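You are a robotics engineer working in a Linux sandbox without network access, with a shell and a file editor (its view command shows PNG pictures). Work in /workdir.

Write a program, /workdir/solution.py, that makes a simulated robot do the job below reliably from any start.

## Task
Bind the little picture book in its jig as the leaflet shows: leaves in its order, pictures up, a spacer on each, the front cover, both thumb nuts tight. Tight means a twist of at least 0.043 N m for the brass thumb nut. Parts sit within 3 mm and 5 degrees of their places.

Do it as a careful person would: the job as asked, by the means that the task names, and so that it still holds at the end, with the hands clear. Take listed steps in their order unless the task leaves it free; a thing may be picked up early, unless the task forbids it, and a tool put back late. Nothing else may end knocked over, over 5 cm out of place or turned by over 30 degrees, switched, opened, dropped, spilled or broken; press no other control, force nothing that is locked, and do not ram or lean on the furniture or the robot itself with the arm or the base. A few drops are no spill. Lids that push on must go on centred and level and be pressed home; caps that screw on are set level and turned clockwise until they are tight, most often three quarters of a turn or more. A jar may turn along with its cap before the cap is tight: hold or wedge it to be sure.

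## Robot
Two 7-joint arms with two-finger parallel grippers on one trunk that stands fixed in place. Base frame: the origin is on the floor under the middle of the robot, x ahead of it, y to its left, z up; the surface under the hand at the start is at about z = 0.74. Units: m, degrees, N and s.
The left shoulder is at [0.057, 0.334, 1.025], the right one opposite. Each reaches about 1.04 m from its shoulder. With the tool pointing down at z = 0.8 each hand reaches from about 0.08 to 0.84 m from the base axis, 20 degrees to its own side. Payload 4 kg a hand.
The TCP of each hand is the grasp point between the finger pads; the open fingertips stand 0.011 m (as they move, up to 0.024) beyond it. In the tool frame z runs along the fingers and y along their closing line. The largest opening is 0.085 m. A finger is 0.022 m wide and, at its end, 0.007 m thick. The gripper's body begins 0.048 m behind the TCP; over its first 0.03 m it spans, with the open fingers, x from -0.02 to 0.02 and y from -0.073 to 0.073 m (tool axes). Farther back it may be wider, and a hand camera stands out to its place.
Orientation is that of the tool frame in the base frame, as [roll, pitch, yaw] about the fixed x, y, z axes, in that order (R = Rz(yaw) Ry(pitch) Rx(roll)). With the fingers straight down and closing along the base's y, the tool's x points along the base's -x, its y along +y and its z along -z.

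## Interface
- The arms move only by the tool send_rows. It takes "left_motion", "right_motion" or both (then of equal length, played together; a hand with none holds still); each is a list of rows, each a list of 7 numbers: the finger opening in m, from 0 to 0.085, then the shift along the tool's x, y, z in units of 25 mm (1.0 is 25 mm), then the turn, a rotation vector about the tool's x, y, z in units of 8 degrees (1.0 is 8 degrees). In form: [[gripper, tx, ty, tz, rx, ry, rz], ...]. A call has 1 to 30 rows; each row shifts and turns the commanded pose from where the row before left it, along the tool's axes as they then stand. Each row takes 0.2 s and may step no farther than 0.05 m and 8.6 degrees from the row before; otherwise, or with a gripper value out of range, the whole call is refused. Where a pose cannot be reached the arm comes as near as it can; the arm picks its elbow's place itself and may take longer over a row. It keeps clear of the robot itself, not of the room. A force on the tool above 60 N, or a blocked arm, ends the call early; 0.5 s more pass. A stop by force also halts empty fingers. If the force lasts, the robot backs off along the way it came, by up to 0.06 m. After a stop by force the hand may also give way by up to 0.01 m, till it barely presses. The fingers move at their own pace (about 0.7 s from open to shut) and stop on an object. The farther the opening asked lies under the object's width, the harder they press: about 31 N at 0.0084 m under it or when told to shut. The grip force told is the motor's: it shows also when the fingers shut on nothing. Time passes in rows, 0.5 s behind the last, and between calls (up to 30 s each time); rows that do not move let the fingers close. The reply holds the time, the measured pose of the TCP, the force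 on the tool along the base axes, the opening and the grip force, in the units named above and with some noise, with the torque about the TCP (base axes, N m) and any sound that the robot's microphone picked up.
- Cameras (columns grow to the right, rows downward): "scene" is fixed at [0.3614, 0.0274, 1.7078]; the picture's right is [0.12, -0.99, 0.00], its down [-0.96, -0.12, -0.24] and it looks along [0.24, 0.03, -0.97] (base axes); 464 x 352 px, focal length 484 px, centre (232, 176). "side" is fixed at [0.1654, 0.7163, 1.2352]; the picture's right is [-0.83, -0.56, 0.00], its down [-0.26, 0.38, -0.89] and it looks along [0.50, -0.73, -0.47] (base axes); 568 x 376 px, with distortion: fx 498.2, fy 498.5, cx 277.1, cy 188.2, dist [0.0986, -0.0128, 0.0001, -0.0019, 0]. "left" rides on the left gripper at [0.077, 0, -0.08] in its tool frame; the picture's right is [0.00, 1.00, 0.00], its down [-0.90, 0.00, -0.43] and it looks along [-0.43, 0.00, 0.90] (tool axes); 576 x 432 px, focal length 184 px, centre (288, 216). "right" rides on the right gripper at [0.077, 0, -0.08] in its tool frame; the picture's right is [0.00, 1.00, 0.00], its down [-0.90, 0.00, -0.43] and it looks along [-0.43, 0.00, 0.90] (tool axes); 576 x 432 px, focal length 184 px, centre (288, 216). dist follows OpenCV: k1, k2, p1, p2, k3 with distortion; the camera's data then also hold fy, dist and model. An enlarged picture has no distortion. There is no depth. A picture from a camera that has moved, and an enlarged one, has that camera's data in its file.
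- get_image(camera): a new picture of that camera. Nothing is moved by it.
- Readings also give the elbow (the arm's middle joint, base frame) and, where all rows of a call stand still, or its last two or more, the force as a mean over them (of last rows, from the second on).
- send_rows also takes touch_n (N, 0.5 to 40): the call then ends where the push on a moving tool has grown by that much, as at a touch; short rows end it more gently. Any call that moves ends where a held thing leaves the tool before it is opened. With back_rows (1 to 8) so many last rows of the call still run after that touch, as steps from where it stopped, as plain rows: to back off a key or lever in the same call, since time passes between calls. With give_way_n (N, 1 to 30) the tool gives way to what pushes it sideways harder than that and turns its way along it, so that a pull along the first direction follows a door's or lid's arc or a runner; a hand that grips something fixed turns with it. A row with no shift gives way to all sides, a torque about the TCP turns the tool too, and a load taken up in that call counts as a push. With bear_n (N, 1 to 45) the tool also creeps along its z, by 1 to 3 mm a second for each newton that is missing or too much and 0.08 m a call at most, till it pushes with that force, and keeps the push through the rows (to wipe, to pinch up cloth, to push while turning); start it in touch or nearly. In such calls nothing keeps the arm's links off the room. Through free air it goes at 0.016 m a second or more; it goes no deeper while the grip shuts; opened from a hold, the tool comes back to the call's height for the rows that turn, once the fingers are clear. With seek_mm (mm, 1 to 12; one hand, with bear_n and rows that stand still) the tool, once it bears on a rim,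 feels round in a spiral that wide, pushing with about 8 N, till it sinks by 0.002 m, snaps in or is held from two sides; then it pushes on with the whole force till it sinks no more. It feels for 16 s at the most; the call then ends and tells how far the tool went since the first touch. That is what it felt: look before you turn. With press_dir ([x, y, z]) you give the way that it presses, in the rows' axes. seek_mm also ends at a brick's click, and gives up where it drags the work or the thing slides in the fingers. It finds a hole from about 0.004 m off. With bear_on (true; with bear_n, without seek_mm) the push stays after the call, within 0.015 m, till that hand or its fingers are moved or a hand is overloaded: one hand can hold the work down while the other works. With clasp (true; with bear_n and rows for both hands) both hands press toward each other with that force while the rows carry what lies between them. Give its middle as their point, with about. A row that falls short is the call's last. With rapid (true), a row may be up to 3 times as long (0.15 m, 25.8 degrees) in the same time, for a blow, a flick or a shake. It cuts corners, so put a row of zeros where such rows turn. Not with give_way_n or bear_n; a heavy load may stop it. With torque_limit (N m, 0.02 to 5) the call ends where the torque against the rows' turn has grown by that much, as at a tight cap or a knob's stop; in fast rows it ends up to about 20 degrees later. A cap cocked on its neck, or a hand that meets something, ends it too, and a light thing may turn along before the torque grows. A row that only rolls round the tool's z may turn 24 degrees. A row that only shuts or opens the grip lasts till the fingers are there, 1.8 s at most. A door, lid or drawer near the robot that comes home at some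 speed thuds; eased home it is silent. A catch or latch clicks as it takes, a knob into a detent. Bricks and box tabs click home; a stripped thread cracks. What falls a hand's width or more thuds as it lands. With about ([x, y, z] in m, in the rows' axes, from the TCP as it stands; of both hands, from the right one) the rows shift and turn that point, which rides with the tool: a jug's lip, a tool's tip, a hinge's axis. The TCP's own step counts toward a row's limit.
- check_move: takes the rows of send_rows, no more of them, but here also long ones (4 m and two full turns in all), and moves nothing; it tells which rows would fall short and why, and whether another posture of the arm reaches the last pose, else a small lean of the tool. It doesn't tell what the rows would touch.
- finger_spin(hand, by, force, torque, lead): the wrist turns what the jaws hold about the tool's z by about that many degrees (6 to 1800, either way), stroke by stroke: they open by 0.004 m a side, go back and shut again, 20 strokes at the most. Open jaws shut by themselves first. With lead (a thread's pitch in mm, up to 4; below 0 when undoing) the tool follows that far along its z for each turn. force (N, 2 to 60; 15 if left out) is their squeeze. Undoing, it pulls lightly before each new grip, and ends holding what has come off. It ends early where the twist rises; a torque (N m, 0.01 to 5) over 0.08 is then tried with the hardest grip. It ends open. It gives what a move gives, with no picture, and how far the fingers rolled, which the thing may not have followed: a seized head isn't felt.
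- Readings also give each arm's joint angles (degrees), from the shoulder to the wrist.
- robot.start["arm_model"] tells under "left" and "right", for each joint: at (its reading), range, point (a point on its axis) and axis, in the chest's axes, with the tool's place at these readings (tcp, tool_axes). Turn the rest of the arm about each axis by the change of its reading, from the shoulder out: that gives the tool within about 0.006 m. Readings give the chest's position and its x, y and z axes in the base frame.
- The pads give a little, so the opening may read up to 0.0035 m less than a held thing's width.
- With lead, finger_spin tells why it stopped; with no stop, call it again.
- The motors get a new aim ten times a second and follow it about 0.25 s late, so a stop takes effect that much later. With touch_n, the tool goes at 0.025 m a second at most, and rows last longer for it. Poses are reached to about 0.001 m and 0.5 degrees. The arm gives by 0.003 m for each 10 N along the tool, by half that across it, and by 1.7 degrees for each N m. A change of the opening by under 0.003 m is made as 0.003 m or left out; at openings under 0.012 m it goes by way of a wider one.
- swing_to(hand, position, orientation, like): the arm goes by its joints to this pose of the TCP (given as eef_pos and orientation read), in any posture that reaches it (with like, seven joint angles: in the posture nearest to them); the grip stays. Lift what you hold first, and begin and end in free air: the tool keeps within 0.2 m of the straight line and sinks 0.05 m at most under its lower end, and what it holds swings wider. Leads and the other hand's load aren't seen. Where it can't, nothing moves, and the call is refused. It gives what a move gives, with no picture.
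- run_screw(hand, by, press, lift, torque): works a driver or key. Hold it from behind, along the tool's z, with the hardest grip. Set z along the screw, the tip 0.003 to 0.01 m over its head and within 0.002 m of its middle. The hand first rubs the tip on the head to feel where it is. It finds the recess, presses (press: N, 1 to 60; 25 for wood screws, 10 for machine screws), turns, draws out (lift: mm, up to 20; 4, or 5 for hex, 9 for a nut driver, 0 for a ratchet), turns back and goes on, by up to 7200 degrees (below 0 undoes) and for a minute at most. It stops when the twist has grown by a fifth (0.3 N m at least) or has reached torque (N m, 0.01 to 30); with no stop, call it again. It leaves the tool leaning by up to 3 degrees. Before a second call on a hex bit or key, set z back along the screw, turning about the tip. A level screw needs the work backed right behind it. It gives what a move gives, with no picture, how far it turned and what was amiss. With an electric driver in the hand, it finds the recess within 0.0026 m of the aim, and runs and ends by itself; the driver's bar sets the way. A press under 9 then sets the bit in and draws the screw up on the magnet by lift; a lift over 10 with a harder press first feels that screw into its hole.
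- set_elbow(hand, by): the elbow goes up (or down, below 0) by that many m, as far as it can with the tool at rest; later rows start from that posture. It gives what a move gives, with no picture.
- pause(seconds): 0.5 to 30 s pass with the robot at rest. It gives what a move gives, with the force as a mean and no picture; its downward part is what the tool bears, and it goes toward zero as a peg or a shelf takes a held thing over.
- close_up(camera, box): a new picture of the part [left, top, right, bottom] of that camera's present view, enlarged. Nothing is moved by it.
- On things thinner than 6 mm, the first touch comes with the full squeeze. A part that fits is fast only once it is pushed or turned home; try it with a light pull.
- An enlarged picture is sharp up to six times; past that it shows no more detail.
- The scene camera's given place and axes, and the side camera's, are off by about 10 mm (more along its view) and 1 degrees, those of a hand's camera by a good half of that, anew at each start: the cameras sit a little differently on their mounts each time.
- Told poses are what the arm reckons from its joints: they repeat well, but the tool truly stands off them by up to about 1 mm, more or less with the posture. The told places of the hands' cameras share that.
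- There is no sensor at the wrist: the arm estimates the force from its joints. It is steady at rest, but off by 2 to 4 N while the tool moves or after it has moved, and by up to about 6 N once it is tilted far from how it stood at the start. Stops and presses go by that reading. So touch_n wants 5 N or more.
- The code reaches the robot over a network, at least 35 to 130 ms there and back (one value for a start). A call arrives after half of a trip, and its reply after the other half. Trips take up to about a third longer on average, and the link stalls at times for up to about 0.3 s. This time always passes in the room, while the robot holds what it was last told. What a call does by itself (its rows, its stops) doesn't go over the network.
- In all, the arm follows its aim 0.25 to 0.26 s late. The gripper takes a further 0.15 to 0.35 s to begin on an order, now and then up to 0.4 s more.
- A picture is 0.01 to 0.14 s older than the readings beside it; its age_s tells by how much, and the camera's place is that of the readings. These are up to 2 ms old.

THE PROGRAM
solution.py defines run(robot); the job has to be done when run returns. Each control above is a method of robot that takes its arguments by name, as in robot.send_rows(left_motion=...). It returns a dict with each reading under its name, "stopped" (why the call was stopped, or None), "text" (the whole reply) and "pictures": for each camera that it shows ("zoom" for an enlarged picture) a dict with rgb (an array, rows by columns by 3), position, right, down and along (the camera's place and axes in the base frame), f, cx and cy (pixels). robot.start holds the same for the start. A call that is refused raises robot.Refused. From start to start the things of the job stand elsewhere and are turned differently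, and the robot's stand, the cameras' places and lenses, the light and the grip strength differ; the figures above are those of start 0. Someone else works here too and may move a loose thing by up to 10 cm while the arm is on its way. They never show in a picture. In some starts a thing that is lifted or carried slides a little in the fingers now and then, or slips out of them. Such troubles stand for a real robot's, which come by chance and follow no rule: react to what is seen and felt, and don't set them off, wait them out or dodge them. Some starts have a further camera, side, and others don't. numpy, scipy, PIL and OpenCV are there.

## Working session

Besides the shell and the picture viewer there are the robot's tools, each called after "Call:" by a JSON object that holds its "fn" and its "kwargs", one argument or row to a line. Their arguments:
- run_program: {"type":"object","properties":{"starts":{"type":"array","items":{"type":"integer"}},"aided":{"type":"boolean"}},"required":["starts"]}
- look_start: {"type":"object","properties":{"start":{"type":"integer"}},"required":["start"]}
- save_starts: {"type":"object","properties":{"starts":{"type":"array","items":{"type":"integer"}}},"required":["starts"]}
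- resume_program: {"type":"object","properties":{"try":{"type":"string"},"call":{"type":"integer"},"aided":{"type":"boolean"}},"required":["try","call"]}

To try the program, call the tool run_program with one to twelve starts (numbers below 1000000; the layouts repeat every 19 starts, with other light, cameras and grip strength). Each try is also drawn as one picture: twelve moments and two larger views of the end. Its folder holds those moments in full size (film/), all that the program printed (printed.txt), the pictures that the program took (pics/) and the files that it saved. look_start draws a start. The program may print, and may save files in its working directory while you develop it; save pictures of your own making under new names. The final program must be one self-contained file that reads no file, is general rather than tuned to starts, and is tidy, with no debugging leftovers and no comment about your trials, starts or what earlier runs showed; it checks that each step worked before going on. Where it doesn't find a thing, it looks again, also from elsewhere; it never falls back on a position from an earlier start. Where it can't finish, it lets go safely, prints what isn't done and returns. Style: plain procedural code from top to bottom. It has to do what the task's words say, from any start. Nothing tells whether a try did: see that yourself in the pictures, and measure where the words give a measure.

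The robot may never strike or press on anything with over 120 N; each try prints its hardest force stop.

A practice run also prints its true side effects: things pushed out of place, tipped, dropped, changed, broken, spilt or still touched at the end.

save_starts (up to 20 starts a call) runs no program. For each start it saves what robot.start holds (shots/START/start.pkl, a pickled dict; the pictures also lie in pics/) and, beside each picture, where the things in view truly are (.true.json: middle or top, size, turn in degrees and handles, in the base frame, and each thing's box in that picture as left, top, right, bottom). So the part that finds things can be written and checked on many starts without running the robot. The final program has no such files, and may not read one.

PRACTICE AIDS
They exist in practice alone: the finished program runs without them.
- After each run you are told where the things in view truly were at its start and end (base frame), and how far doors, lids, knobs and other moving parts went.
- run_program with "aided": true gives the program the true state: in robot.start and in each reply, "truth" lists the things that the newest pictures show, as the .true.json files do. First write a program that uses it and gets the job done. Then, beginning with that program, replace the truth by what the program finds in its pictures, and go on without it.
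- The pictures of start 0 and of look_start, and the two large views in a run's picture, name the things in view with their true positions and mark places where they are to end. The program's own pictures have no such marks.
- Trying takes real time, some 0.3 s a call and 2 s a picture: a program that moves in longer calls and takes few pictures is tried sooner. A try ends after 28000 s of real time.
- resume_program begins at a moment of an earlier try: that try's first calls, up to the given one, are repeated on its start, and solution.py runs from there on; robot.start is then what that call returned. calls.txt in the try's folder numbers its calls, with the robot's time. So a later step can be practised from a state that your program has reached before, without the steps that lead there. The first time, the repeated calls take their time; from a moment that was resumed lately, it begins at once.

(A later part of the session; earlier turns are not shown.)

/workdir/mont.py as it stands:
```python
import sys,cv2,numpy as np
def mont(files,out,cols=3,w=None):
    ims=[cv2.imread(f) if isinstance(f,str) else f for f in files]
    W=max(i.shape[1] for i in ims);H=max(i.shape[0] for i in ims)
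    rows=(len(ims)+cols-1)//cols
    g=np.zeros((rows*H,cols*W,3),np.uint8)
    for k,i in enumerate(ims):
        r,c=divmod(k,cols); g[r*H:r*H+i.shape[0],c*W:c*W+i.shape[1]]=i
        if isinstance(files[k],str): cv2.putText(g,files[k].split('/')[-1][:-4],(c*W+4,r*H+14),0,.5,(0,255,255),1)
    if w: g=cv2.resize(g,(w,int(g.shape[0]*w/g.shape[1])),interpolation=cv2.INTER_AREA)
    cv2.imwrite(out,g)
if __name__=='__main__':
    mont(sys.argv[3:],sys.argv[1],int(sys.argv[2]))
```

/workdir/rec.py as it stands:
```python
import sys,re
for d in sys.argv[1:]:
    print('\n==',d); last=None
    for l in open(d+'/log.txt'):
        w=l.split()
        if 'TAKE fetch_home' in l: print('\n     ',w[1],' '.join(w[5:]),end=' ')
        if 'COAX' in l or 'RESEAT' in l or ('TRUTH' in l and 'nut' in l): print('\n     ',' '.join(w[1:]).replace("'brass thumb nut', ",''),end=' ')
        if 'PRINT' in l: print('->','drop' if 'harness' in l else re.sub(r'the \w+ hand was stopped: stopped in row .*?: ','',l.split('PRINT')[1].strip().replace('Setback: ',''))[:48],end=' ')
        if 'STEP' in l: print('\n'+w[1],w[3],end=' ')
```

Call:
{"fn": "run_program", "kwargs": {
  "starts": [41,43,44,46,47,48,52,53,54,55],
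  "aided": true
}}

```text
start 41: the program ran to its end; ended at 1485 s after 1148 calls; force stops 0; side effects: none; picture: runs/035_start41/film.png
truly, at the start (base frame, m): blue picture leaf middle [0.641, 0.069, 0.756], turned 9.0 degrees; card spacer middle [0.525, -0.011, 0.755], turned -97.0 degrees; pink picture leaf middle [0.711, -0.302, 0.756], turned -34.0 degrees; card spacer middle [0.52, -0.055, 0.755], turned -97.0 degrees; green picture leaf middle [0.615, 0.227, 0.756], turned 9.0 degrees; card spacer middle [0.515, -0.098, 0.755], turned -97.0 degrees; yellow picture leaf middle [0.628, 0.148, 0.756], turned 9.0 degrees; card spacer middle [0.51, -0.142, 0.755], turned -97.0 degrees; front cover middle [0.756, -0.236, 0.756], turned -34.0 degrees; brass thumb nut middle [0.603, -0.26, 0.746], turned 69.0 degrees; brass thumb nut middle [0.539, -0.206, 0.746], turned 82.0 degrees; blue pen barrel middle [0.518, -0.473, 0.794], turned -90.0 degrees; red pen barrel middle [0.56, -0.473, 0.794], turned -90.0 degrees; purple pen barrel middle [0.602, -0.473, 0.794], turned -90.0 degrees; red pen refill middle [0.518, -0.519, 0.806], turned -90.0 degrees; spacer rest middle [0.517, -0.076, 0.747], turned -97.0 degrees
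truly, at the end (base frame, m): blue picture leaf middle [0.661, -0.06, 0.764], turned -91.0 degrees; card spacer middle [0.661, -0.013, 0.765], turned -91.0 degrees; pink picture leaf middle [0.661, -0.06, 0.769], turned -91.0 degrees; card spacer middle [0.661, -0.013, 0.769], turned -91.0 degrees; green picture leaf middle [0.661, -0.06, 0.773], turned -91.0 degrees; card spacer middle [0.661, -0.013, 0.774], turned -91.0 degrees; yellow picture leaf middle [0.661, -0.06, 0.777], turned -90.0 degrees; card spacer middle [0.661, -0.013, 0.778], turned -90.0 degrees; front cover middle [0.661, -0.06, 0.782], turned -90.0 degrees; brass thumb nut middle [0.681, -0.013, 0.79], turned 124.0 degrees; brass thumb nut middle [0.606, -0.089, 0.746], turned 106.0 degrees; blue pen barrel middle [0.518, -0.473, 0.794], turned -90.0 degrees; blue tape gun middle [0.479, 0.439, 0.769], turned 10.0 degrees; red pen refill middle [0.518, -0.519, 0.806], turned -90.0 degrees; red pen barrel middle [0.56, -0.473, 0.794], turned -90.0 degrees; black pen refill middle [0.56, -0.519, 0.806], turned -90.0 degrees
#125 Setback: the right hand was stopped: the held thing left the tool (harness)
#257 Setback: the fingers missed the spacer
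#289 Setback: the right hand was stopped: the held thing left the tool (harness)
#316 Setback: the right hand was stopped: the held thing left the tool (harness)
#408 Setback: the left hand was stopped: the held thing left the tool (harness)
#509 Setback: the left hand was stopped: the held thing left the tool (harness)
#712 Setback: the right hand was stopped: the held thing left the tool (harness)
#867 Setback: the right hand was stopped: the held thing left the tool (harness)
#921 Setback: the fingers cannot get down beside the thumb nut
#969 Setback: the fingers cannot get down beside the thumb nut
#1017 Setback: the fingers cannot get down beside the thumb nut
#1065 Setback: the fingers cannot get down beside the thumb nut
#1113 Setback: the fingers cannot get down beside the thumb nut
#1147 Not finished: the thumb nuts (a thumb nut could not be screwed on).

start 43: the program ran to its end; ended at 2415 s after 1959 calls; force stops 0; side effects: none; picture: runs/035_start43/film.png
truly, at the start (base frame, m): blue picture leaf middle [0.534, 0.143, 0.756], turned -4.0 degrees; card spacer middle [0.46, 0.027, 0.755], turned -69.0 degrees; pink picture leaf middle [0.6, -0.249, 0.756], turned -3.0 degrees; card spacer middle [0.476, -0.014, 0.755], turned -69.0 degrees; green picture leaf middle [0.544, 0.302, 0.756], turned -4.0 degrees; card spacer middle [0.493, -0.054, 0.755], turned -69.0 degrees; yellow picture leaf middle [0.539, 0.223, 0.756], turned -4.0 degrees; card spacer middle [0.509, -0.095, 0.755], turned -69.0 degrees; front cover middle [0.605, -0.169, 0.756], turned -3.0 degrees; brass thumb nut middle [0.488, -0.179, 0.746], turned 87.0 degrees; brass thumb nut middle [0.49, -0.267, 0.746], turned -156.0 degrees; long leaf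 rest middle [0.539, 0.223, 0.747], turned -94.0 degrees; back cover middle [0.61, -0.01, 0.775], turned -90.0 degrees; blue pen barrel middle [0.468, -0.423, 0.794], turned -90.0 degrees; binding jig middle [0.61, -0.01, 0.751], turned -90.0 degrees; red pen barrel middle [0.51, -0.423, 0.794], turned -90.0 degrees
truly, at the end (base frame, m): blue picture leaf middle [0.61, -0.009, 0.764], turned -91.0 degrees; card spacer middle [0.611, 0.038, 0.774], turned -91.0 degrees; pink picture leaf middle [0.611, -0.009, 0.769], turned -90.0 degrees; card spacer middle [0.61, 0.038, 0.769], turned -90.0 degrees; green picture leaf middle [0.61, -0.009, 0.773], turned -91.0 degrees; card spacer middle [0.61, 0.038, 0.765], turned -90.0 degrees; yellow picture leaf middle [0.609, -0.009, 0.777], turned -91.0 degrees; card spacer middle [0.611, 0.038, 0.778], turned -91.0 degrees; front cover middle [0.61, -0.009, 0.782], turned -91.0 degrees; brass thumb nut middle [0.63, 0.037, 0.79], turned 60.0 degrees; brass thumb nut middle [0.535, -0.157, 0.747], turned -158.0 degrees; blue pen barrel middle [0.468, -0.423, 0.794], turned -90.0 degrees; red pen refill middle [0.468, -0.469, 0.806], turned -90.0 degrees; red pen barrel middle [0.51, -0.423, 0.794], turned -90.0 degrees; black pen refill middle [0.51, -0.469, 0.806], turned -90.0 degrees; blue tape gun middle [0.429, 0.489, 0.769], turned 10.0 degrees
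#127 Setback: the left hand was stopped: the held thing left the tool (harness)
#303 Setback: the left hand was stopped: the held thing left the tool (harness)
#395 Setback: the right hand was stopped: the held thing left the tool (harness)
#473 Setback: the left hand was stopped: the held thing left the tool (harness)
#594 Setback: the left hand was stopped: the held thing left the tool (harness)
#683 Setback: the left hand was stopped: the held thing left the tool (harness)
#760 Setback: the left hand was stopped: the held thing left the tool (harness)
#980 Setback: the right hand was stopped: the held thing left the tool (harness)
#1072 Setback: the right hand was stopped: the held thing left the tool (harness)
#1133 Setback: the thumb nut is not where it was
#1273 Setback: the right hand was stopped: the held thing left the tool (harness)
#1335 Setback: the thumb nut cannot be made out from close by
#1397 Setback: the thumb nut cannot be made out from close by
#1459 Setback: the thumb nut cannot be made out from close by
#1521 Setback: the thumb nut cannot be made out from close by
#1584 Setback: the thumb nut cannot be made out from close by
#1646 Setback: the thumb nut cannot be made out from close by
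#1708 Setback: the thumb nut cannot be made out from close by
#1770 Setback: the thumb nut cannot be made out from close by
#1832 Setback: the thumb nut cannot be made out from close by
#1894 Setback: the thumb nut cannot be made out from close by
#1956 Setback: the thumb nut cannot be made out from close by
#1960 Not finished: the thumb nuts (a thumb nut could not be screwed on).

start 44: the program ran to its end; ended at 1371 s after 863 calls; force stops 0; side effects: none; picture: runs/035_start44/film.png
truly, at the start (base frame, m): blue picture leaf middle [0.609, 0.178, 0.756], turned -2.0 degrees; card spacer middle [0.461, 0.072, 0.755], turned -83.0 degrees; pink picture leaf middle [0.596, -0.197, 0.756], turned 3.0 degrees; card spacer middle [0.466, 0.028, 0.755], turned -83.0 degrees; green picture leaf middle [0.614, 0.338, 0.756], turned -2.0 degrees; card spacer middle [0.472, -0.015, 0.755], turned -83.0 degrees; yellow picture leaf middle [0.612, 0.258, 0.756], turned -2.0 degrees; card spacer middle [0.478, -0.059, 0.755], turned -83.0 degrees; front cover middle [0.593, -0.117, 0.756], turned 3.0 degrees; brass thumb nut middle [0.473, -0.124, 0.746], turned 81.0 degrees; brass thumb nut middle [0.424, -0.156, 0.746], turned 84.0 degrees; short leaf rest middle [0.594, -0.157, 0.747], turned -87.0 degrees; long leaf rest middle [0.612, 0.258, 0.747], turned -92.0 degrees; spacer rest middle [0.469, 0.007, 0.747], turned -83.0 degrees; back cover middle [0.61, 0.04, 0.775], turned -90.0 degrees; binding jig middle [0.61, 0.04, 0.751], turned -90.0 degrees
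truly, at the end (base frame, m): blue picture leaf middle [0.611, 0.041, 0.764], turned -89.0 degrees; card spacer middle [0.611, 0.088, 0.778], turned -90.0 degrees; pink picture leaf middle [0.611, 0.041, 0.769], turned -90.0 degrees; card spacer middle [0.611, 0.088, 0.774], turned -90.0 degrees; green picture leaf middle [0.611, 0.041, 0.773], turned -90.0 degrees; card spacer middle [0.611, 0.088, 0.769], turned -90.0 degrees; yellow picture leaf middle [0.611, 0.041, 0.777], turned -90.0 degrees; card spacer middle [0.61, 0.088, 0.765], turned -89.0 degrees; front cover middle [0.611, 0.041, 0.782], turned -90.0 degrees; brass thumb nut middle [0.591, 0.088, 0.79], turned 169.0 degrees; brass thumb nut middle [0.631, 0.088, 0.79], turned 91.0 degrees; red pen refill middle [0.468, -0.419, 0.806], turned -90.0 degrees; blue pen barrel middle [0.468, -0.373, 0.794], turned -90.0 degrees; black pen refill middle [0.51, -0.419, 0.806], turned -90.0 degrees; red pen barrel middle [0.51, -0.373, 0.794], turned -90.0 degrees; green pen refill middle [0.552, -0.419, 0.806], turned -90.0 degrees
#129 Setback: the left hand was stopped: the held thing left the tool (harness)
#220 Setback: the right hand was stopped: the held thing left the tool (harness)
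#333 Setback: the left hand was stopped: the held thing left the tool (harness)
#440 Setback: the left hand was stopped: the held thing left the tool (harness)
#507 Setback: the left hand was stopped: the held thing left the tool (harness)
#590 Setback: the left hand was stopped: the held thing left the tool (harness)
#623 Setback: the left hand was stopped: the held thing left the tool (harness)
#862 The book is bound and both thumb nuts are tight.

start 46: the program ran to its end; ended at 2062 s after 1603 calls; force stops 0; side effects: none; picture: runs/035_start46/film.png
truly, at the start (base frame, m): blue picture leaf middle [0.582, 0.134, 0.756], turned -11.0 degrees; card spacer middle [0.482, 0.05, 0.755], turned -104.0 degrees; pink picture leaf middle [0.606, -0.253, 0.756], turned 7.0 degrees; card spacer middle [0.471, 0.008, 0.755], turned -104.0 degrees; green picture leaf middle [0.612, 0.292, 0.756], turned -11.0 degrees; card spacer middle [0.461, -0.035, 0.755], turned -104.0 degrees; yellow picture leaf middle [0.597, 0.213, 0.756], turned -11.0 degrees; card spacer middle [0.45, -0.078, 0.755], turned -104.0 degrees; front cover middle [0.596, -0.173, 0.756], turned 7.0 degrees; brass thumb nut middle [0.49, -0.18, 0.746], turned 89.0 degrees; brass thumb nut middle [0.5, -0.244, 0.746], turned 118.0 degrees; blue pen barrel middle [0.468, -0.423, 0.794], turned -90.0 degrees; red pen barrel middle [0.51, -0.423, 0.794], turned -90.0 degrees; purple pen barrel middle [0.552, -0.423, 0.794], turned -90.0 degrees; short leaf rest middle [0.601, -0.213, 0.747], turned -83.0 degrees; black pen barrel middle [0.594, -0.423, 0.794], turned -90.0 degrees
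truly, at the end (base frame, m): blue picture leaf middle [0.61, -0.01, 0.764], turned -90.0 degrees; card spacer middle [0.523, -0.031, 0.741], turned -94.0 degrees; pink picture leaf middle [0.61, -0.011, 0.769], turned -90.0 degrees; card spacer middle [0.61, 0.036, 0.765], turned -90.0 degrees; green picture leaf middle [0.61, -0.01, 0.773], turned -91.0 degrees; card spacer middle [0.61, 0.036, 0.77], turned -90.0 degrees; yellow picture leaf middle [0.61, -0.011, 0.778], turned -90.0 degrees; card spacer middle [0.61, 0.036, 0.774], turned -89.0 degrees; front cover middle [0.596, -0.173, 0.756], turned 7.0 degrees; brass thumb nut middle [0.49, -0.18, 0.746], turned 89.0 degrees; brass thumb nut middle [0.5, -0.244, 0.746], turned 118.0 degrees; blue pen barrel middle [0.468, -0.423, 0.794], turned -90.0 degrees; red pen refill middle [0.468, -0.469, 0.806], turned -90.0 degrees; red pen barrel middle [0.51, -0.423, 0.794], turned -90.0 degrees; black pen refill middle [0.51, -0.469, 0.806], turned -90.0 degrees; blue tape gun middle [0.429, 0.489, 0.769], turned 10.0 degrees
#126 Setback: the left hand was stopped: the held thing left the tool (harness)
#201 Setback: the left hand was stopped: the held thing left the tool (harness)
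#361 Setback: the right hand was stopped: the held thing left the tool (harness)
#439 Setback: the left hand was stopped: the held thing left the tool (harness)
#559 Setback: the left hand was stopped: the held thing left the tool (harness)
#649 Setback: the left hand was stopped: the held thing left the tool (harness)
#806 Setback: the fingers missed the spacer
#836 Setback: the left hand was stopped: the held thing left the tool (harness)
#947 Setback: there is no room for the fingers beside the spacer
#980 Setback: the fingers missed the spacer
#1028 Setback: there is no room for the fingers beside the spacer
#1061 Setback: the fingers missed the spacer
#1096 Setback: the fingers missed the spacer
#1149 Setback: the fingers missed the spacer
#1184 Setback: the fingers missed the spacer
#1219 Setback: the fingers missed the spacer
#1277 Setback: the fingers missed the spacer
#1317 Setback: the fingers missed the spacer
#1357 Setback: the fingers missed the spacer
#1417 Setback: the fingers missed the spacer
#1457 Setback: the fingers missed the spacer
#1499 Setback: the fingers missed the spacer
#1558 Setback: the fingers cannot get down beside the spacer
#1598 Setback: the fingers missed the spacer
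#1604 Not finished: the leaves and spacers, the front cover, the thumb nuts (the spacer could not be put in its place).

start 47: the program ran to its end; ended at 2318 s after 1894 calls; force stops 0; side effects: none; picture: runs/035_start47/film.png
truly, at the start (base frame, m): blue picture leaf middle [0.499, 0.136, 0.756], turned 3.0 degrees; card spacer middle [0.488, 0.062, 0.755], turned -89.0 degrees; pink picture leaf middle [0.593, -0.268, 0.756], turned 0.0 degrees; card spacer middle [0.489, 0.018, 0.755], turned -89.0 degrees; green picture leaf middle [0.492, 0.296, 0.756], turned 3.0 degrees; card spacer middle [0.49, -0.026, 0.755], turned -89.0 degrees; yellow picture leaf middle [0.495, 0.216, 0.756], turned 3.0 degrees; card spacer middle [0.491, -0.07, 0.755], turned -89.0 degrees; front cover middle [0.593, -0.188, 0.756], turned 0.0 degrees; brass thumb nut middle [0.465, -0.15, 0.746], turned 108.0 degrees; brass thumb nut middle [0.433, -0.083, 0.746], turned 139.0 degrees; long leaf rest middle [0.495, 0.216, 0.747], turned -87.0 degrees; blue tape gun middle [0.429, 0.489, 0.769], turned 10.0 degrees; spacer rest middle [0.49, -0.004, 0.747], turned -89.0 degrees; short leaf rest middle [0.593, -0.228, 0.747], turned -90.0 degrees; back cover middle [0.61, -0.01, 0.775], turned -90.0 degrees
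truly, at the end (base frame, m): blue picture leaf middle [0.61, -0.01, 0.764], turned -90.0 degrees; card spacer middle [0.611, 0.036, 0.778], turned -90.0 degrees; pink picture leaf middle [0.61, -0.01, 0.769], turned -90.0 degrees; card spacer middle [0.61, 0.037, 0.774], turned -90.0 degrees; green picture leaf middle [0.61, -0.01, 0.773], turned -90.0 degrees; card spacer middle [0.61, 0.037, 0.769], turned -90.0 degrees; yellow picture leaf middle [0.611, -0.011, 0.777], turned -90.0 degrees; card spacer middle [0.61, 0.037, 0.765], turned -90.0 degrees; front cover middle [0.61, -0.011, 0.782], turned -90.0 degrees; brass thumb nut middle [0.547, -0.081, 0.747], turned -146.0 degrees; brass thumb nut middle [0.63, 0.037, 0.79], turned 141.0 degrees; blue pen barrel middle [0.468, -0.423, 0.794], turned -90.0 degrees; red pen refill middle [0.468, -0.469, 0.806], turned -90.0 degrees; red pen barrel middle [0.51, -0.423, 0.794], turned -90.0 degrees; black pen refill middle [0.51, -0.469, 0.806], turned -90.0 degrees; blue tape gun middle [0.429, 0.489, 0.769], turned 10.0 degrees
#134 Setback: the left hand was stopped: the held thing left the tool (harness)
#233 Setback: the left hand was stopped: the held thing left the tool (harness)
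#355 Setback: the right hand was stopped: the held thing left the tool (harness)
#450 Setback: the left hand was stopped: the held thing left the tool (harness)
#479 Setback: the left hand was stopped: the held thing left the tool (harness)
#576 Setback: the left hand was stopped: the held thing left the tool (harness)
#833 Setback: the right hand was stopped: the held thing left the tool (harness)
#936 Setback: the right hand was stopped: the held thing left the tool (harness)
#1120 Setback: the thumb nut is nowhere to be seen
#1190 Setback: the thumb nut is nowhere to be seen
#1260 Setback: the thumb nut is nowhere to be seen
#1331 Setback: the thumb nut is nowhere to be seen
#1401 Setback: the thumb nut is nowhere to be seen
#1471 Setback: the thumb nut is nowhere to be seen
#1541 Setback: the thumb nut is nowhere to be seen
#1611 Setback: the thumb nut is nowhere to be seen
#1681 Setback: the thumb nut is nowhere to be seen
#1752 Setback: the thumb nut is nowhere to be seen
#1822 Setback: the thumb nut is nowhere to be seen
#1892 Setback: the thumb nut is nowhere to be seen
#1895 Not finished: the thumb nuts (a thumb nut could not be screwed on).

start 48: the program ran to its end; ended at 1743 s after 2058 calls; force stops 0; side effects: none; picture: runs/035_start48/film.png
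truly, at the start (base frame, m): blue picture leaf middle [0.7, 0.075, 0.756], turned 5.0 degrees; card spacer middle [0.583, 0.058, 0.755], turned -93.0 degrees; pink picture leaf middle [0.702, -0.286, 0.756], turned -2.0 degrees; card spacer middle [0.58, 0.014, 0.755], turned -93.0 degrees; green picture leaf middle [0.686, 0.235, 0.756], turned 5.0 degrees; card spacer middle [0.578, -0.03, 0.755], turned -93.0 degrees; yellow picture leaf middle [0.693, 0.155, 0.756], turned 5.0 degrees; card spacer middle [0.575, -0.074, 0.755], turned -93.0 degrees; front cover middle [0.705, -0.206, 0.756], turned -2.0 degrees; brass thumb nut middle [0.556, -0.116, 0.746], turned -55.0 degrees; brass thumb nut middle [0.572, -0.169, 0.746], turned 90.0 degrees; spacer rest middle [0.579, -0.008, 0.747], turned -93.0 degrees; long leaf rest middle [0.693, 0.155, 0.747], turned -85.0 degrees; blue pen barrel middle [0.568, -0.473, 0.794], turned -90.0 degrees; red pen barrel middle [0.61, -0.473, 0.794], turned -90.0 degrees; red pen refill middle [0.568, -0.519, 0.806], turned -90.0 degrees
truly, at the end (base frame, m): blue picture leaf middle [0.71, -0.06, 0.764], turned -90.0 degrees; card spacer middle [0.583, 0.058, 0.755], turned -93.0 degrees; pink picture leaf middle [0.71, -0.059, 0.769], turned -90.0 degrees; card spacer middle [0.58, 0.014, 0.755], turned -93.0 degrees; green picture leaf middle [0.708, -0.011, 0.795], turned -71.0 degrees; card spacer middle [0.709, -0.013, 0.765], turned -90.0 degrees; yellow picture leaf middle [0.693, 0.155, 0.756], turned 5.0 degrees; card spacer middle [0.71, -0.012, 0.77], turned -90.0 degrees; front cover middle [0.705, -0.206, 0.756], turned -2.0 degrees; brass thumb nut middle [0.556, -0.116, 0.746], turned -55.0 degrees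; brass thumb nut middle [0.572, -0.169, 0.746], turned 90.0 degrees; blue pen barrel middle [0.568, -0.473, 0.794], turned -90.0 degrees; blue tape gun middle [0.529, 0.439, 0.769], turned 10.0 degrees; red pen refill middle [0.568, -0.519, 0.806], turned -90.0 degrees; red pen barrel middle [0.61, -0.473, 0.794], turned -90.0 degrees; black pen refill middle [0.61, -0.519, 0.806], turned -90.0 degrees
#123 Setback: the left hand was stopped: the held thing left the tool (harness)
#228 Setback: the right hand was stopped: the held thing left the tool (harness)
#300 Setback: the right hand was stopped: the held thing left the tool (harness)
#495 Setback: the left hand was stopped: the held thing left the tool (harness)
#600 Setback: the green leaf is nowhere to be seen
#704 Setback: the green leaf is nowhere to be seen
#808 Setback: the green leaf is nowhere to be seen
#912 Setback: the green leaf is nowhere to be seen
#1016 Setback: the green leaf is nowhere to be seen
#1120 Setback: the green leaf is nowhere to be seen
#1224 Setback: the green leaf is nowhere to be seen
#1328 Setback: the green leaf is nowhere to be seen
#1432 Setback: the green leaf is nowhere to be seen
#1536 Setback: the green leaf is nowhere to be seen
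#1640 Setback: the green leaf is nowhere to be seen
#1744 Setback: the green leaf is nowhere to be seen
#1848 Setback: the green leaf is nowhere to be seen
#1952 Setback: the green leaf is nowhere to be seen
#2056 Setback: the green leaf is nowhere to be seen
#2059 Not finished: the leaves and spacers, the front cover, the thumb nuts (the green leaf could not be put in its place).

start 52: the program ran to its end; ended at 2538 s after 1992 calls; force stops 0; side effects: none; picture: runs/035_start52/film.png
truly, at the start (base frame, m): blue picture leaf middle [0.517, 0.133, 0.756], turned 0.0 degrees; card spacer middle [0.491, 0.06, 0.755], turned -81.0 degrees; pink picture leaf middle [0.603, -0.227, 0.756], turned 13.0 degrees; card spacer middle [0.498, 0.017, 0.755], turned -81.0 degrees; green picture leaf middle [0.518, 0.293, 0.756], turned 0.0 degrees; card spacer middle [0.505, -0.027, 0.755], turned -81.0 degrees; yellow picture leaf middle [0.517, 0.213, 0.756], turned 0.0 degrees; card spacer middle [0.512, -0.07, 0.755], turned -81.0 degrees; front cover middle [0.585, -0.149, 0.756], turned 13.0 degrees; brass thumb nut middle [0.46, -0.163, 0.746], turned 86.0 degrees; brass thumb nut middle [0.501, -0.257, 0.746], turned -15.0 degrees; short leaf rest middle [0.594, -0.188, 0.747], turned -77.0 degrees; back cover middle [0.61, -0.01, 0.775], turned -90.0 degrees; spacer rest middle [0.501, -0.005, 0.747], turned -81.0 degrees; binding jig middle [0.61, -0.01, 0.751], turned -90.0 degrees; red pen barrel middle [0.51, -0.423, 0.794], turned -90.0 degrees
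truly, at the end (base frame, m): blue picture leaf middle [0.609, -0.023, 0.764], turned -91.0 degrees; card spacer middle [0.609, 0.024, 0.779], turned -90.0 degrees; pink picture leaf middle [0.608, -0.023, 0.769], turned -91.0 degrees; card spacer middle [0.609, 0.024, 0.774], turned -91.0 degrees; green picture leaf middle [0.608, -0.023, 0.773], turned -91.0 degrees; card spacer middle [0.609, 0.024, 0.765], turned -91.0 degrees; yellow picture leaf middle [0.609, -0.023, 0.777], turned -90.0 degrees; card spacer middle [0.609, 0.024, 0.77], turned -91.0 degrees; front cover middle [0.609, -0.023, 0.782], turned -91.0 degrees; brass thumb nut middle [0.551, -0.057, 0.747], turned 179.0 degrees; brass thumb nut middle [0.629, 0.023, 0.79], turned 132.0 degrees; blue pen barrel middle [0.468, -0.423, 0.794], turned -90.0 degrees; red pen refill middle [0.468, -0.469, 0.806], turned -90.0 degrees; red pen barrel middle [0.51, -0.423, 0.794], turned -90.0 degrees; black pen refill middle [0.51, -0.469, 0.806], turned -90.0 degrees; blue tape gun middle [0.429, 0.489, 0.769], turned 10.0 degrees
#121 Setback: the left hand was stopped: stopped in row 3 (left hand): the held thing left the tool; the commanded pose is now the meas
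#176 Setback: the left hand was stopped: the held thing left the tool (harness)
#212 Setback: the blue leaf cannot be made out in the fingers
#297 Setback: the left hand was stopped: the held thing left the tool (harness)
#345 Setback: the right hand was stopped: the held thing left the tool (harness)
#484 Setback: the left hand was stopped: the held thing left the tool (harness)
#514 Setback: the left hand was stopped: the held thing left the tool (harness)
#604 Setback: the left hand was stopped: the held thing left the tool (harness)
#682 Setback: the left hand was stopped: the held thing left the tool (harness)
#811 Setback: the left hand was stopped: the held thing left the tool (harness)
#845 Setback: the right hand was stopped: the held thing left the tool (harness)
#878 Setback: the right hand was stopped: the held thing left the tool (harness)
#933 Setback: the left hand was stopped: stopped in row 3 (left hand): the held thing left the tool; the commanded pose is now the meas
#1085 Setback: the thumb nut has slid in the fingers
#1086 Setback: the right hand was stopped: stopped in row 3 (right hand): the held thing left the tool; the commanded pose is now the me
#1231 Setback: the thumb nut cannot be made out from close by
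#1303 Setback: the thumb nut is nowhere to be seen
#1373 Setback: the thumb nut is nowhere to be seen
#1443 Setback: the thumb nut is nowhere to be seen
#1513 Setback: the thumb nut is nowhere to be seen
#1583 Setback: the thumb nut is nowhere to be seen
#1653 Setback: the thumb nut is nowhere to be seen
#1724 Setback: the thumb nut is nowhere to be seen
#1794 Setback: the thumb nut is nowhere to be seen
#1865 Setback: the thumb nut is nowhere to be seen
#1919 Setback: the thumb nut cannot be made out from close by
#1990 Setback: the thumb nut is nowhere to be seen
#1993 Not finished: the thumb nuts (a thumb nut could not be screwed on).

start 53: the program ran to its end; ended at 1991 s after 1444 calls; force stops 0; side effects: none; picture: runs/035_start53/film.png
truly, at the start (base frame, m): blue picture leaf middle [0.678, 0.086, 0.756], turned -11.0 degrees; card spacer middle [0.651, -0.002, 0.755], turned -88.0 degrees; pink picture leaf middle [0.754, -0.283, 0.756], turned 10.0 degrees; card spacer middle [0.653, -0.046, 0.755], turned -88.0 degrees; green picture leaf middle [0.71, 0.243, 0.756], turned -11.0 degrees; card spacer middle [0.654, -0.09, 0.755], turned -88.0 degrees; yellow picture leaf middle [0.694, 0.164, 0.756], turned -11.0 degrees; card spacer middle [0.656, -0.134, 0.755], turned -88.0 degrees; front cover middle [0.74, -0.204, 0.756], turned 10.0 degrees; brass thumb nut middle [0.592, -0.13, 0.746], turned -169.0 degrees; brass thumb nut middle [0.638, -0.241, 0.746], turned 115.0 degrees; blue pen barrel middle [0.618, -0.473, 0.794], turned -90.0 degrees; red pen barrel middle [0.66, -0.473, 0.794], turned -90.0 degrees; red pen refill middle [0.618, -0.519, 0.806], turned -90.0 degrees; black pen refill middle [0.66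, -0.519, 0.806], turned -90.0 degrees; purple pen barrel middle [0.702, -0.473, 0.794], turned -90.0 degrees
truly, at the end (base frame, m): blue picture leaf middle [0.756, -0.061, 0.764], turned -89.0 degrees; card spacer middle [0.755, -0.014, 0.765], turned -89.0 degrees; pink picture leaf middle [0.756, -0.061, 0.769], turned -89.0 degrees; card spacer middle [0.755, -0.014, 0.77], turned -89.0 degrees; green picture leaf middle [0.756, -0.061, 0.773], turned -89.0 degrees; card spacer middle [0.755, -0.014, 0.774], turned -89.0 degrees; yellow picture leaf middle [0.756, -0.061, 0.777], turned -90.0 degrees; card spacer middle [0.755, -0.014, 0.778], turned -90.0 degrees; front cover middle [0.756, -0.061, 0.782], turned -90.0 degrees; brass thumb nut middle [0.735, -0.015, 0.79], turned -100.0 degrees; brass thumb nut middle [0.775, -0.014, 0.79], turned -138.0 degrees; blue pen barrel middle [0.618, -0.473, 0.794], turned -90.0 degrees; blue tape gun middle [0.579, 0.439, 0.769], turned 10.0 degrees; red pen refill middle [0.618, -0.519, 0.806], turned -90.0 degrees; red pen barrel middle [0.66, -0.473, 0.794], turned -90.0 degrees; brown carton right bottom flap middle [0.46, 0.655, 0.744], turned to -0.0 degrees (shut 90.0, open 0.0)
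truly, parts that move: brown carton right bottom flap turns from 90 (shut) to 0 (open) degrees: -0 at the start, -0 to -0 on the way, -0 at the end
#122 Setback: the left hand was stopped: the held thing left the tool (harness)
#255 Setback: the right hand was stopped: the held thing left the tool (harness)
#335 Setback: the right hand was stopped: the held thing left the tool (harness)
#540 Setback: the left hand was stopped: the held thing left the tool (harness)
#667 Setback: the left hand was stopped: the held thing left the tool (harness)
#770 Setback: the right hand was stopped: the held thing left the tool (harness)
#849 Setback: the right hand was stopped: the held thing left the tool (harness)
#934 Setback: the right hand was stopped: the held thing left the tool (harness)
#1188 Setback: the right hand was stopped: the held thing left the tool (harness)
#1443 The book is bound and both thumb nuts are tight.

start 54: the program ran to its end; ended at 983 s after 1026 calls; force stops 0; side effects: none; picture: runs/035_start54/film.png
truly, at the start (base frame, m): blue picture leaf middle [0.548, 0.125, 0.756], turned 1.0 degrees; card spacer middle [0.455, 0.055, 0.755], turned -73.0 degrees; pink picture leaf middle [0.599, -0.25, 0.756], turned -7.0 degrees; card spacer middle [0.467, 0.013, 0.755], turned -73.0 degrees; green picture leaf middle [0.546, 0.285, 0.756], turned 1.0 degrees; card spacer middle [0.48, -0.029, 0.755], turned -73.0 degrees; yellow picture leaf middle [0.547, 0.205, 0.756], turned 1.0 degrees; card spacer middle [0.493, -0.072, 0.755], turned -73.0 degrees; front cover middle [0.608, -0.17, 0.756], turned -7.0 degrees; brass thumb nut middle [0.522, -0.173, 0.746], turned 75.0 degrees; brass thumb nut middle [0.473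, -0.234, 0.746], turned 110.0 degrees; short leaf rest middle [0.603, -0.21, 0.747], turned -97.0 degrees; long leaf rest middle [0.547, 0.205, 0.747], turned -89.0 degrees; red pen barrel middle [0.51, -0.423, 0.794], turned -90.0 degrees; blue pen barrel middle [0.468, -0.423, 0.794], turned -90.0 degrees; purple pen barrel middle [0.552, -0.423, 0.794], turned -90.0 degrees
truly, at the end (base frame, m): blue picture leaf middle [0.61, -0.01, 0.764], turned -90.0 degrees; card spacer middle [0.455, 0.055, 0.755], turned -73.0 degrees; pink picture leaf middle [0.599, -0.25, 0.756], turned -7.0 degrees; card spacer middle [0.467, 0.013, 0.755], turned -73.0 degrees; green picture leaf middle [0.546, 0.285, 0.756], turned 1.0 degrees; card spacer middle [0.48, -0.029, 0.755], turned -73.0 degrees; yellow picture leaf middle [0.547, 0.205, 0.756], turned 1.0 degrees; card spacer middle [0.54, -0.026, 0.751], turned -81.0 degrees; front cover middle [0.608, -0.17, 0.756], turned -7.0 degrees; brass thumb nut middle [0.522, -0.173, 0.746], turned 75.0 degrees; brass thumb nut middle [0.473, -0.234, 0.746], turned 110.0 degrees; blue pen barrel middle [0.468, -0.423, 0.794], turned -90.0 degrees; red pen refill middle [0.468, -0.469, 0.806], turned -90.0 degrees; red pen barrel middle [0.51, -0.423, 0.794], turned -90.0 degrees; black pen refill middle [0.51, -0.469, 0.806], turned -90.0 degrees; blue tape gun middle [0.429, 0.489, 0.769], turned 10.0 degrees
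#130 Setback: the left hand was stopped: the held thing left the tool (harness)
#227 Setback: the left hand was stopped: the held thing left the tool (harness)
#280 Setback: the spacer cannot be made out from close by
#333 Setback: the spacer cannot be made out from close by
#386 Setback: the spacer cannot be made out from close by
#439 Setback: the spacer cannot be made out from close by
#492 Setback: the spacer cannot be made out from close by
#545 Setback: the spacer cannot be made out from close by
#599 Setback: the spacer cannot be made out from close by
#652 Setback: the spacer cannot be made out from close by
#705 Setback: the spacer cannot be made out from close by
#758 Setback: the spacer cannot be made out from close by
#811 Setback: the spacer cannot be made out from close by
#864 Setback: the spacer cannot be made out from close by
#917 Setback: the spacer cannot be made out from close by
#970 Setback: the spacer cannot be made out from close by
#1023 Setback: the spacer cannot be made out from close by
#1027 Not finished: the leaves and spacers, the front cover, the thumb nuts (the spacer could not be put in its place).

start 55: the program ran to its end; ended at 1883 s after 1204 calls; force stops 0; side effects: none; picture: runs/035_start55/film.png
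truly, at the start (base frame, m): blue picture leaf middle [0.56, 0.132, 0.756], turned -13.0 degrees; card spacer middle [0.515, 0.054, 0.755], turned -104.0 degrees; pink picture leaf middle [0.597, -0.224, 0.756], turned -5.0 degrees; card spacer middle [0.505, 0.012, 0.755], turned -104.0 degrees; green picture leaf middle [0.597, 0.287, 0.756], turned -13.0 degrees; card spacer middle [0.494, -0.031, 0.755], turned -104.0 degrees; yellow picture leaf middle [0.578, 0.209, 0.756], turned -13.0 degrees; card spacer middle [0.483, -0.074, 0.755], turned -104.0 degrees; front cover middle [0.604, -0.145, 0.756], turned -5.0 degrees; brass thumb nut middle [0.492, -0.168, 0.746], turned -136.0 degrees; brass thumb nut middle [0.441, -0.186, 0.746], turned -136.0 degrees; red pen barrel middle [0.51, -0.423, 0.794], turned -90.0 degrees; blue pen barrel middle [0.468, -0.423, 0.794], turned -90.0 degrees; short leaf rest middle [0.6, -0.184, 0.747], turned -95.0 degrees; purple pen barrel middle [0.552, -0.423, 0.794], turned -90.0 degrees; black pen barrel middle [0.594, -0.423, 0.794], turned -90.0 degrees
truly, at the end (base frame, m): blue picture leaf middle [0.61, -0.009, 0.764], turned -91.0 degrees; card spacer middle [0.611, 0.038, 0.778], turned -91.0 degrees; pink picture leaf middle [0.61, -0.009, 0.769], turned -91.0 degrees; card spacer middle [0.611, 0.038, 0.765], turned -91.0 degrees; green picture leaf middle [0.61, -0.009, 0.773], turned -91.0 degrees; card spacer middle [0.61, 0.038, 0.769], turned -91.0 degrees; yellow picture leaf middle [0.611, -0.009, 0.777], turned -91.0 degrees; card spacer middle [0.611, 0.038, 0.774], turned -91.0 degrees; front cover middle [0.611, -0.009, 0.782], turned -91.0 degrees; brass thumb nut middle [0.591, 0.038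, 0.79], turned -83.0 degrees; brass thumb nut middle [0.631, 0.037, 0.79], turned -83.0 degrees; blue pen barrel middle [0.468, -0.423, 0.794], turned -90.0 degrees; red pen refill middle [0.468, -0.469, 0.806], turned -90.0 degrees; red pen barrel middle [0.51, -0.423, 0.794], turned -90.0 degrees; black pen refill middle [0.51, -0.469, 0.806], turned -90.0 degrees; blue tape gun middle [0.429, 0.489, 0.769], turned 10.0 degrees
#129 Setback: the left hand was stopped: the held thing left the tool (harness)
#222 Setback: the left hand was stopped: the held thing left the tool (harness)
#258 Setback: the right hand was stopped: the held thing left the tool (harness)
#391 Setback: the left hand was stopped: the held thing left the tool (harness)
#584 Setback: the left hand was stopped: the held thing left the tool (harness)
#662 Setback: the left hand was stopped: the held thing left the tool (harness)
#751 Setback: the left hand was stopped: the held thing left the tool (harness)
#828 Setback: the right hand was stopped: the held thing left the tool (harness)
#1203 The book is bound and both thumb nuts are tight.
```

```bash
cd /workdir; grep -h -A1 "DROPPED nut" runs/035_*/log.txt | cut -c1-200 | sed "s/'brass thumb nut', //g"; awk '{n=substr($2,2)+0} n>=1068 && n<=1086' runs/035_start52/log.txt | cut -c1-180; python3 rec.py runs/035_start46 | tail -24; grep -h -c "TAKE fetch_home" runs/035_*/log.txt | tr '\n' ' '; grep RESEAT runs/035_*/log.txt
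```

```text
1200.4 #866 DROPPED nut 7 8 (641.3 -23.7 804.2|0.1 0.0 52.9)
1200.4 #867 TRUTH [([0.68, -0.013, 0.79], 124.0, 0), ([0.606, -0.089, 0.746], 106.0, 0)]
--
1269.4 #1071 DROPPED nut 8 10 (617.9 4.6 804.4|-0.1 0.2 47.5)
1269.4 #1072 TRUTH [([0.584, -0.047, 0.79], 107.0, 0), ([0.49, -0.267, 0.746], -156.0, 0)]
--
1701.4 #1272 DROPPED nut 7 12 (558.1 -72.0 804.1|0.1 -0.1 35.5)
1701.4 #1273 TRUTH [([0.63, 0.037, 0.79], 60.0, 0), ([0.535, -0.157, 0.747], -158.0, 90)]
--
 702.9 #622 DROPPED nut 2 12 (472.1 -95.0 802.8|0.0 -0.1 10.7)
 702.9 #623 TRUTH [([0.473, -0.124, 0.746], 81.0, 0), ([0.438, -0.134, 0.746], 92.0, 0)]
--
1090.8 #935 DROPPED nut 6 9 (593.6 -12.9 804.2|-0.1 -0.0 41.2)
1090.8 #936 TRUTH [([0.547, -0.081, 0.747], -146.0, 90), ([0.433, -0.083, 0.746], 139.0, 0)]
--
1091.3 #877 DROPPED nut 7 10 (597.8 -12.6 804.8|-0.2 -0.1 42.5)
1091.3 #878 TRUTH [([0.551, -0.071, 0.746], 107.0, 180), ([0.501, -0.257, 0.746], -15.0, 0)]
--
1129.6 #933 DROPPED nut 1 10 (665.0 -197.0 803.1|-0.3 -0.4 14.0)
1129.6 #934 TRUTH [([0.592, -0.13, 0.746], -169.0, 0), ([0.663, -0.201, 0.746], 110.0, 0)]
--
1562.8 #1187 DROPPED nut 5 7 (715.9 -40.0 805.1|0.0 -0.1 28.2)
1562.8 #1188 TRUTH [([0.608, -0.061, 0.746], -85.0, 0), ([0.779, -0.013, 0.79], -138.0, 0)]
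1297.7 #1068 fit373 fit_top cover q 0.47 n 50 (610.9 36.5 779.9|0.4 -0.2 89.4) d (-0.4 -0.9 0.6|0.4 -0.2 -0.4) jig: (-0.4 -0.9 18.6|0.4 -0.2 -0.4)
1298.6 #1069   mv r 1 (630.5 36.6 828.1|180.0 0.2 98.0) err [ 0.08 -0.36 -0.31] F [-2.7, 0.2, 0.6] w 0.0133 17.6  
1299.4 #1070   mv r 1 (631.3 28.1 832.6|179.9 -0.3 98.1) err [-0.78  3.1   1.62] F [-2.2, 4.7, 0.6] w 0.0133 17.6  
1300.2 #1071   mv r 1 (631.2 27.9 832.9|180.0 -0.4 98.3) err [-0.88  2.9   1.92] F [-1.4, 7.8, 2.6] w 0.0133 17.3  
1301.0 #1072   mv r 1 (632.4 24.2 830.6|-179.9 0.3 97.8) err [ 0.32 -0.8  -0.38] F [-2.3, 7.6, 3.8] w 0.0133 18.0  
1301.0 #1073 fit374 in_hand nut q 0.83 n 21 (632.5 25.3 804.2|0.1 0.3 142.7) d (1.1 -1.2 0.0|-0.0 -0.0 0.0) jig: (-11.5 -22.5 43.0|0.1 0.3 52.9)
1301.0 #1074 fit375 measure_jig jig q 1.00 n 125 (611.5 32.4 761.3|-0.0 -0.0 88.6) d (-4.4 -1.5 0.0|-0.0 -0.0 -1.2)
1301.0 #1075 TIP [-0.3  1.6  0. ] z 790.58
1302.1 #1076   mv r 1 (629.3 27.8 824.8|180.0 0.7 97.6) err [ 1.86 -3.63 -1.18] F [1.4, 3.7, 3.8] w 0.0133 18.3  
1302.9 #1077   mv r 1 (627.5 29.2 823.7|-179.5 0.3 98.0) err [ 0.06 -2.23 -2.28] F [-0.4, 1.5, 2.1] w 0.0133 18.1  
1303.9 #1078   mv r 1 (627.1 31.3 825.4|180.0 0.3 97.9) err [-0.34 -0.13 -0.58] F [-1.5, 0.8, 1.2] w 0.0133 17.7  
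1304.9 #1079   mv r 2 (627.3 31.1 819.6|180.0 0.4 98.0) err [-0.14 -0.33 -0.38] F [-2.2, 1.5, 3.0] w 0.0133 17.7  
1307.2 #1080   mv r 9 (627.6 31.5 818.0|180.0 0.3 97.9) err [ 0.04 -0.23  6.69] F [-2.2, 1.1, 4.0] w 0.0133 17.4 {'touch_n': 6} stopped in row 8 (right hand): the force on the tool
1307.2 #1080 NUTZ (627.1 32.9 791.6|0.1 0.2 142.8)
1308.7 #1081   mv r 1 (627.5 30.6 828.3|179.9 0.2 97.9) err [-0.1  -0.9  -0.13] F [-2.8, 0.7, 0.2] w 0.0133 17.4  
1309.5 #1082   mv r 1 (633.5 21.3 835.2|-179.8 -0.5 98.3) err [-0.27  2.74  4.18] F [-2.0, 4.3, 1.8] w 0.0133 17.7  
1310.4 #1083   mv r 1 (634.2 19.7 831.6|179.8 0.0 97.9) err [0.43 1.14 0.58] F [-1.4, 5.4, 3.8] w 0.0133 18.0  
1310.4 #1084 fit376 in_hand nut q 0.75 n 19 (634.0 21.4 804.6|-0.2 0.3 142.8) d (0.5 -0.5 0.0|-0.0 -0.0 0.0) jig: (-10.5 -22.8 43.3|-0.2 0.3 54.1)
1310.4 #1085 fit377 measure_jig jig q 1.00 n 136 (612.6 29.4 761.2|-0.0 -0.0 87.9) d (-3.0 -1.1 -0.2|-0.0 -0.0 -0.8)
1310.4 #1085 PRINT Setback: the thumb nut has slid in the fingers
1310.4 #1085 STATE e1085
1312.0 #1086   mv r 12 (603.7 -48.2 827.8|-179.8 0.5 85.6) err [103.96 209.98  -0.59] F [-2.4, 1.8, 1.6] w 0.0091 0.1  stopped in row 3 (right hand): the held thing left the tool; 
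1312.0 #1086 PRINT Setback: the right hand was stopped: stopped in row 3 (right hand): the held thing left the tool; the commanded pose is now the measured one
#635 spacer -> drop 
      #802 right (610.6 36.8 774.8|4.7 3.5 90.9) grip (0.0 15.8 22.8|180.0 -5.0 -90.0) w 21.0 -> the fingers missed the spacer 
#822 yellow -> drop 
#899 spacer 
      #928 COAX spacer (537.4 35.6 739.0|-0.2 -1.6 88.5) -> there is no room for the fingers beside the spac 
      #976 left (527.6 34.5 739.6|0.2 -0.8 87.1) grip (0.0 -14.0 24.9|180.0 0.0 90.0) w 21.0 -> the fingers missed the spacer 
      #1009 COAX spacer (527.4 33.8 738.9|0.2 1.3 86.9) -> there is no room for the fingers beside the spac 
      #1057 left (522.3 23.6 739.6|0.0 2.3 86.2) grip (0.0 -0.0 25.4|-180.0 0.0 -90.0) w 21.0 -> the fingers missed the spacer 
      #1092 left (522.3 21.0 739.1|0.2 0.9 86.5) grip (0.0 -14.0 25.4|180.0 0.0 90.0) w 21.0 -> the fingers missed the spacer 
      #1125 COAX spacer (523.0 19.0 739.4|-0.0 1.7 85.5) 
      #1145 left (523.8 6.5 739.3|-0.0 2.0 85.7) grip (-0.0 0.0 25.4|-180.0 0.0 -90.0) w 21.0 -> the fingers missed the spacer 
      #1180 left (524.5 3.0 739.1|0.1 1.6 86.0) grip (-0.0 -0.0 25.4|-180.0 0.0 -90.0) w 21.0 -> the fingers missed the spacer 
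      #1215 left (523.8 3.8 739.8|-0.2 2.2 86.1) grip (-0.0 -7.0 24.9|180.0 0.0 90.0) w 21.0 -> the fingers missed the spacer 
      #1248 COAX spacer (523.3 1.4 739.0|-0.0 1.9 86.1) 
      #1273 left (522.9 -11.1 739.5|-0.1 -1.1 86.2) grip (0.0 0.0 24.9|-180.0 0.0 -90.0) w 21.0 -> the fingers missed the spacer 
      #1313 left (522.5 -11.0 740.0|-0.3 -1.3 86.5) grip (0.0 0.0 24.4|-180.0 0.0 -90.0) w 21.0 -> the fingers missed the spacer 
      #1353 left (522.8 -10.3 739.8|0.0 -1.7 86.6) grip (0.0 -7.0 24.9|180.0 0.0 90.0) w 21.0 -> the fingers missed the spacer 
      #1389 COAX spacer (522.8 -10.5 740.1|-0.1 -1.5 86.4) 
      #1412 left (523.8 -22.3 739.9|-0.2 -0.1 86.3) grip (0.0 0.0 24.4|180.0 0.0 -90.0) w 21.0 -> the fingers missed the spacer 
      #1453 left (523.3 -21.7 740.2|-0.3 -1.4 86.4) grip (0.0 0.0 24.4|-180.0 0.0 -90.0) w 21.0 -> the fingers missed the spacer 
      #1494 left (523.5 -19.9 740.5|-0.3 -1.3 86.2) grip (-0.0 -7.0 23.9|180.0 0.0 90.0) w 21.0 -> the fingers missed the spacer 
      #1531 COAX spacer (522.9 -20.0 740.1|-0.0 -1.4 86.1) 
      #1554 left (523.2 -31.5 740.3|-0.1 -1.2 86.1) grip (0.0 0.0 24.4|-180.0 0.0 -90.0) w 21.0 -> the fingers cannot get down beside the spacer 
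      #1594 left (523.3 -31.6 740.0|-0.2 -0.8 86.0) grip (-0.0 0.0 24.4|-180.0 0.0 -90.0) w 21.0 -> the fingers missed the spacer -> Not finished: the leaves and spacers, the front  4 7 3 18 6 2 4 6 1 8 runs/035_start41/log.txt: 663.1 #561 RESEAT (0.6 -0.3 13.8|-2.8 -1.3 0.4)
runs/035_start41/log.txt: 685.6 #579 RESEAT (-0.3 -0.1 15.6|-0.9 -0.1 -0.2)
runs/035_start41/log.txt: 708.4 #597 RESEAT (-0.3 -0.1 15.1|-1.5 -0.4 -0.1)
runs/035_start41/log.txt: 731.2 #615 RESEAT (-0.2 0.7 13.4|-4.0 -0.6 0.1)
runs/035_start41/log.txt: 753.7 #633 RESEAT (0.3 1.0 13.5|-3.9 -0.7 0.3)
runs/035_start47/log.txt: 826.9 #715 RESEAT (-0.3 0.3 13.7|-0.8 -0.1 0.4)
runs/035_start47/log.txt: 865.9 #738 RESEAT (0.0 -0.5 12.2|-1.9 0.0 0.5)
runs/035_start48/log.txt: 408.6 #347 RESEAT (0.1 -0.4 5.2|-0.5 -0.5 -0.1)
runs/035_start48/log.txt: 431.7 #365 RESEAT (0.7 -0.1 5.0|-1.0 -0.5 0.2)
runs/035_start48/log.txt: 453.7 #382 RESEAT (-0.9 0.7 4.3|-1.6 -0.1 -0.3)
runs/035_start48/log.txt: 476.4 #400 RESEAT (0.1 0.8 3.4|-2.3 -0.8 0.3)
runs/035_start48/log.txt: 498.8 #418 RESEAT (-1.3 0.8 4.8|-1.7 0.0 0.2)
runs/035_start52/log.txt: 463.7 #393 RESEAT (0.1 0.3 4.2|0.9 -0.4 2.1)
runs/035_start52/log.txt: 503.0 #416 RESEAT (0.4 -0.4 5.6|-0.4 0.5 0.0)
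runs/035_start52/log.txt: 915.8 #737 RESEAT (-0.2 0.5 12.3|-1.8 -0.8 0.2)
runs/035_start52/log.txt:1329.4 #1097 RESEAT (1.1 7.2 20.6|-0.0 -1.2 3.6)
runs/035_start52/log.txt:1351.3 #1114 RESEAT (0.7 -0.4 18.3|-1.7 1.6 0.3)
runs/035_start53/log.txt: 441.3 #383 RESEAT (0.4 0.4 3.6|-1.8 0.1 0.4)
runs/035_start53/log.txt: 464.0 #400 RESEAT (0.7 1.0 6.1|-2.1 0.4 0.3)
runs/035_start53/log.txt: 486.5 #417 RESEAT (0.7 0.7 4.8|-2.2 0.7 0.3)
runs/035_start53/log.txt: 514.2 #434 RESEAT (-0.0 0.7 5.0|-1.2 0.3 0.4)
runs/035_start53/log.txt: 537.6 #452 RESEAT (0.3 0.7 3.6|-1.4 0.3 -0.0)
runs/035_start53/log.txt:1939.9 #1409 RESEAT (-0.9 1.2 17.8|-0.3 0.0 -1.9)
runs/035_start53/log.txt:1962.4 #1426 RESEAT (1.6 -1.0 18.0|-0.1 2.2 0.4)
runs/035_start55/log.txt: 550.0 #455 RESEAT (-0.0 -0.1 7.5|-2.1 -0.6 0.1)
```

```bash
cd /workdir && f() { grep -E " $2 " runs/035_start$1/log.txt | awk -v a=$3 '{n=substr($2,2)+0} n>=a' | head -$4 | tail -1 | tee /dev/stderr | awk -v r=$1 '{print "runs/035_start" r "/fits/" substr($3,4) ".jpg"}'; }; python3 mont.py /tmp/m.png 3 $(f 41 examine 870 3) $(f 43 examine 1280 3) $(f 43 examine 1080 3) $(f 52 examine 1090 3) $(f 54 examine 230 1) $(f 54 examine 230 3) $(f 48 in_stack 500 1) $(f 46 examine 850 3) $(f 46 examine 1570 3) 2>&1 | cut -c1-150
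```

```text
2033.9 #1590 fit582 examine spacer q 1.00 n 386 (523.3 -31.6 740.0|-0.2 -0.8 86.0) d (0.0 0.1 0.2|0.1 1.2 -0.1)
```

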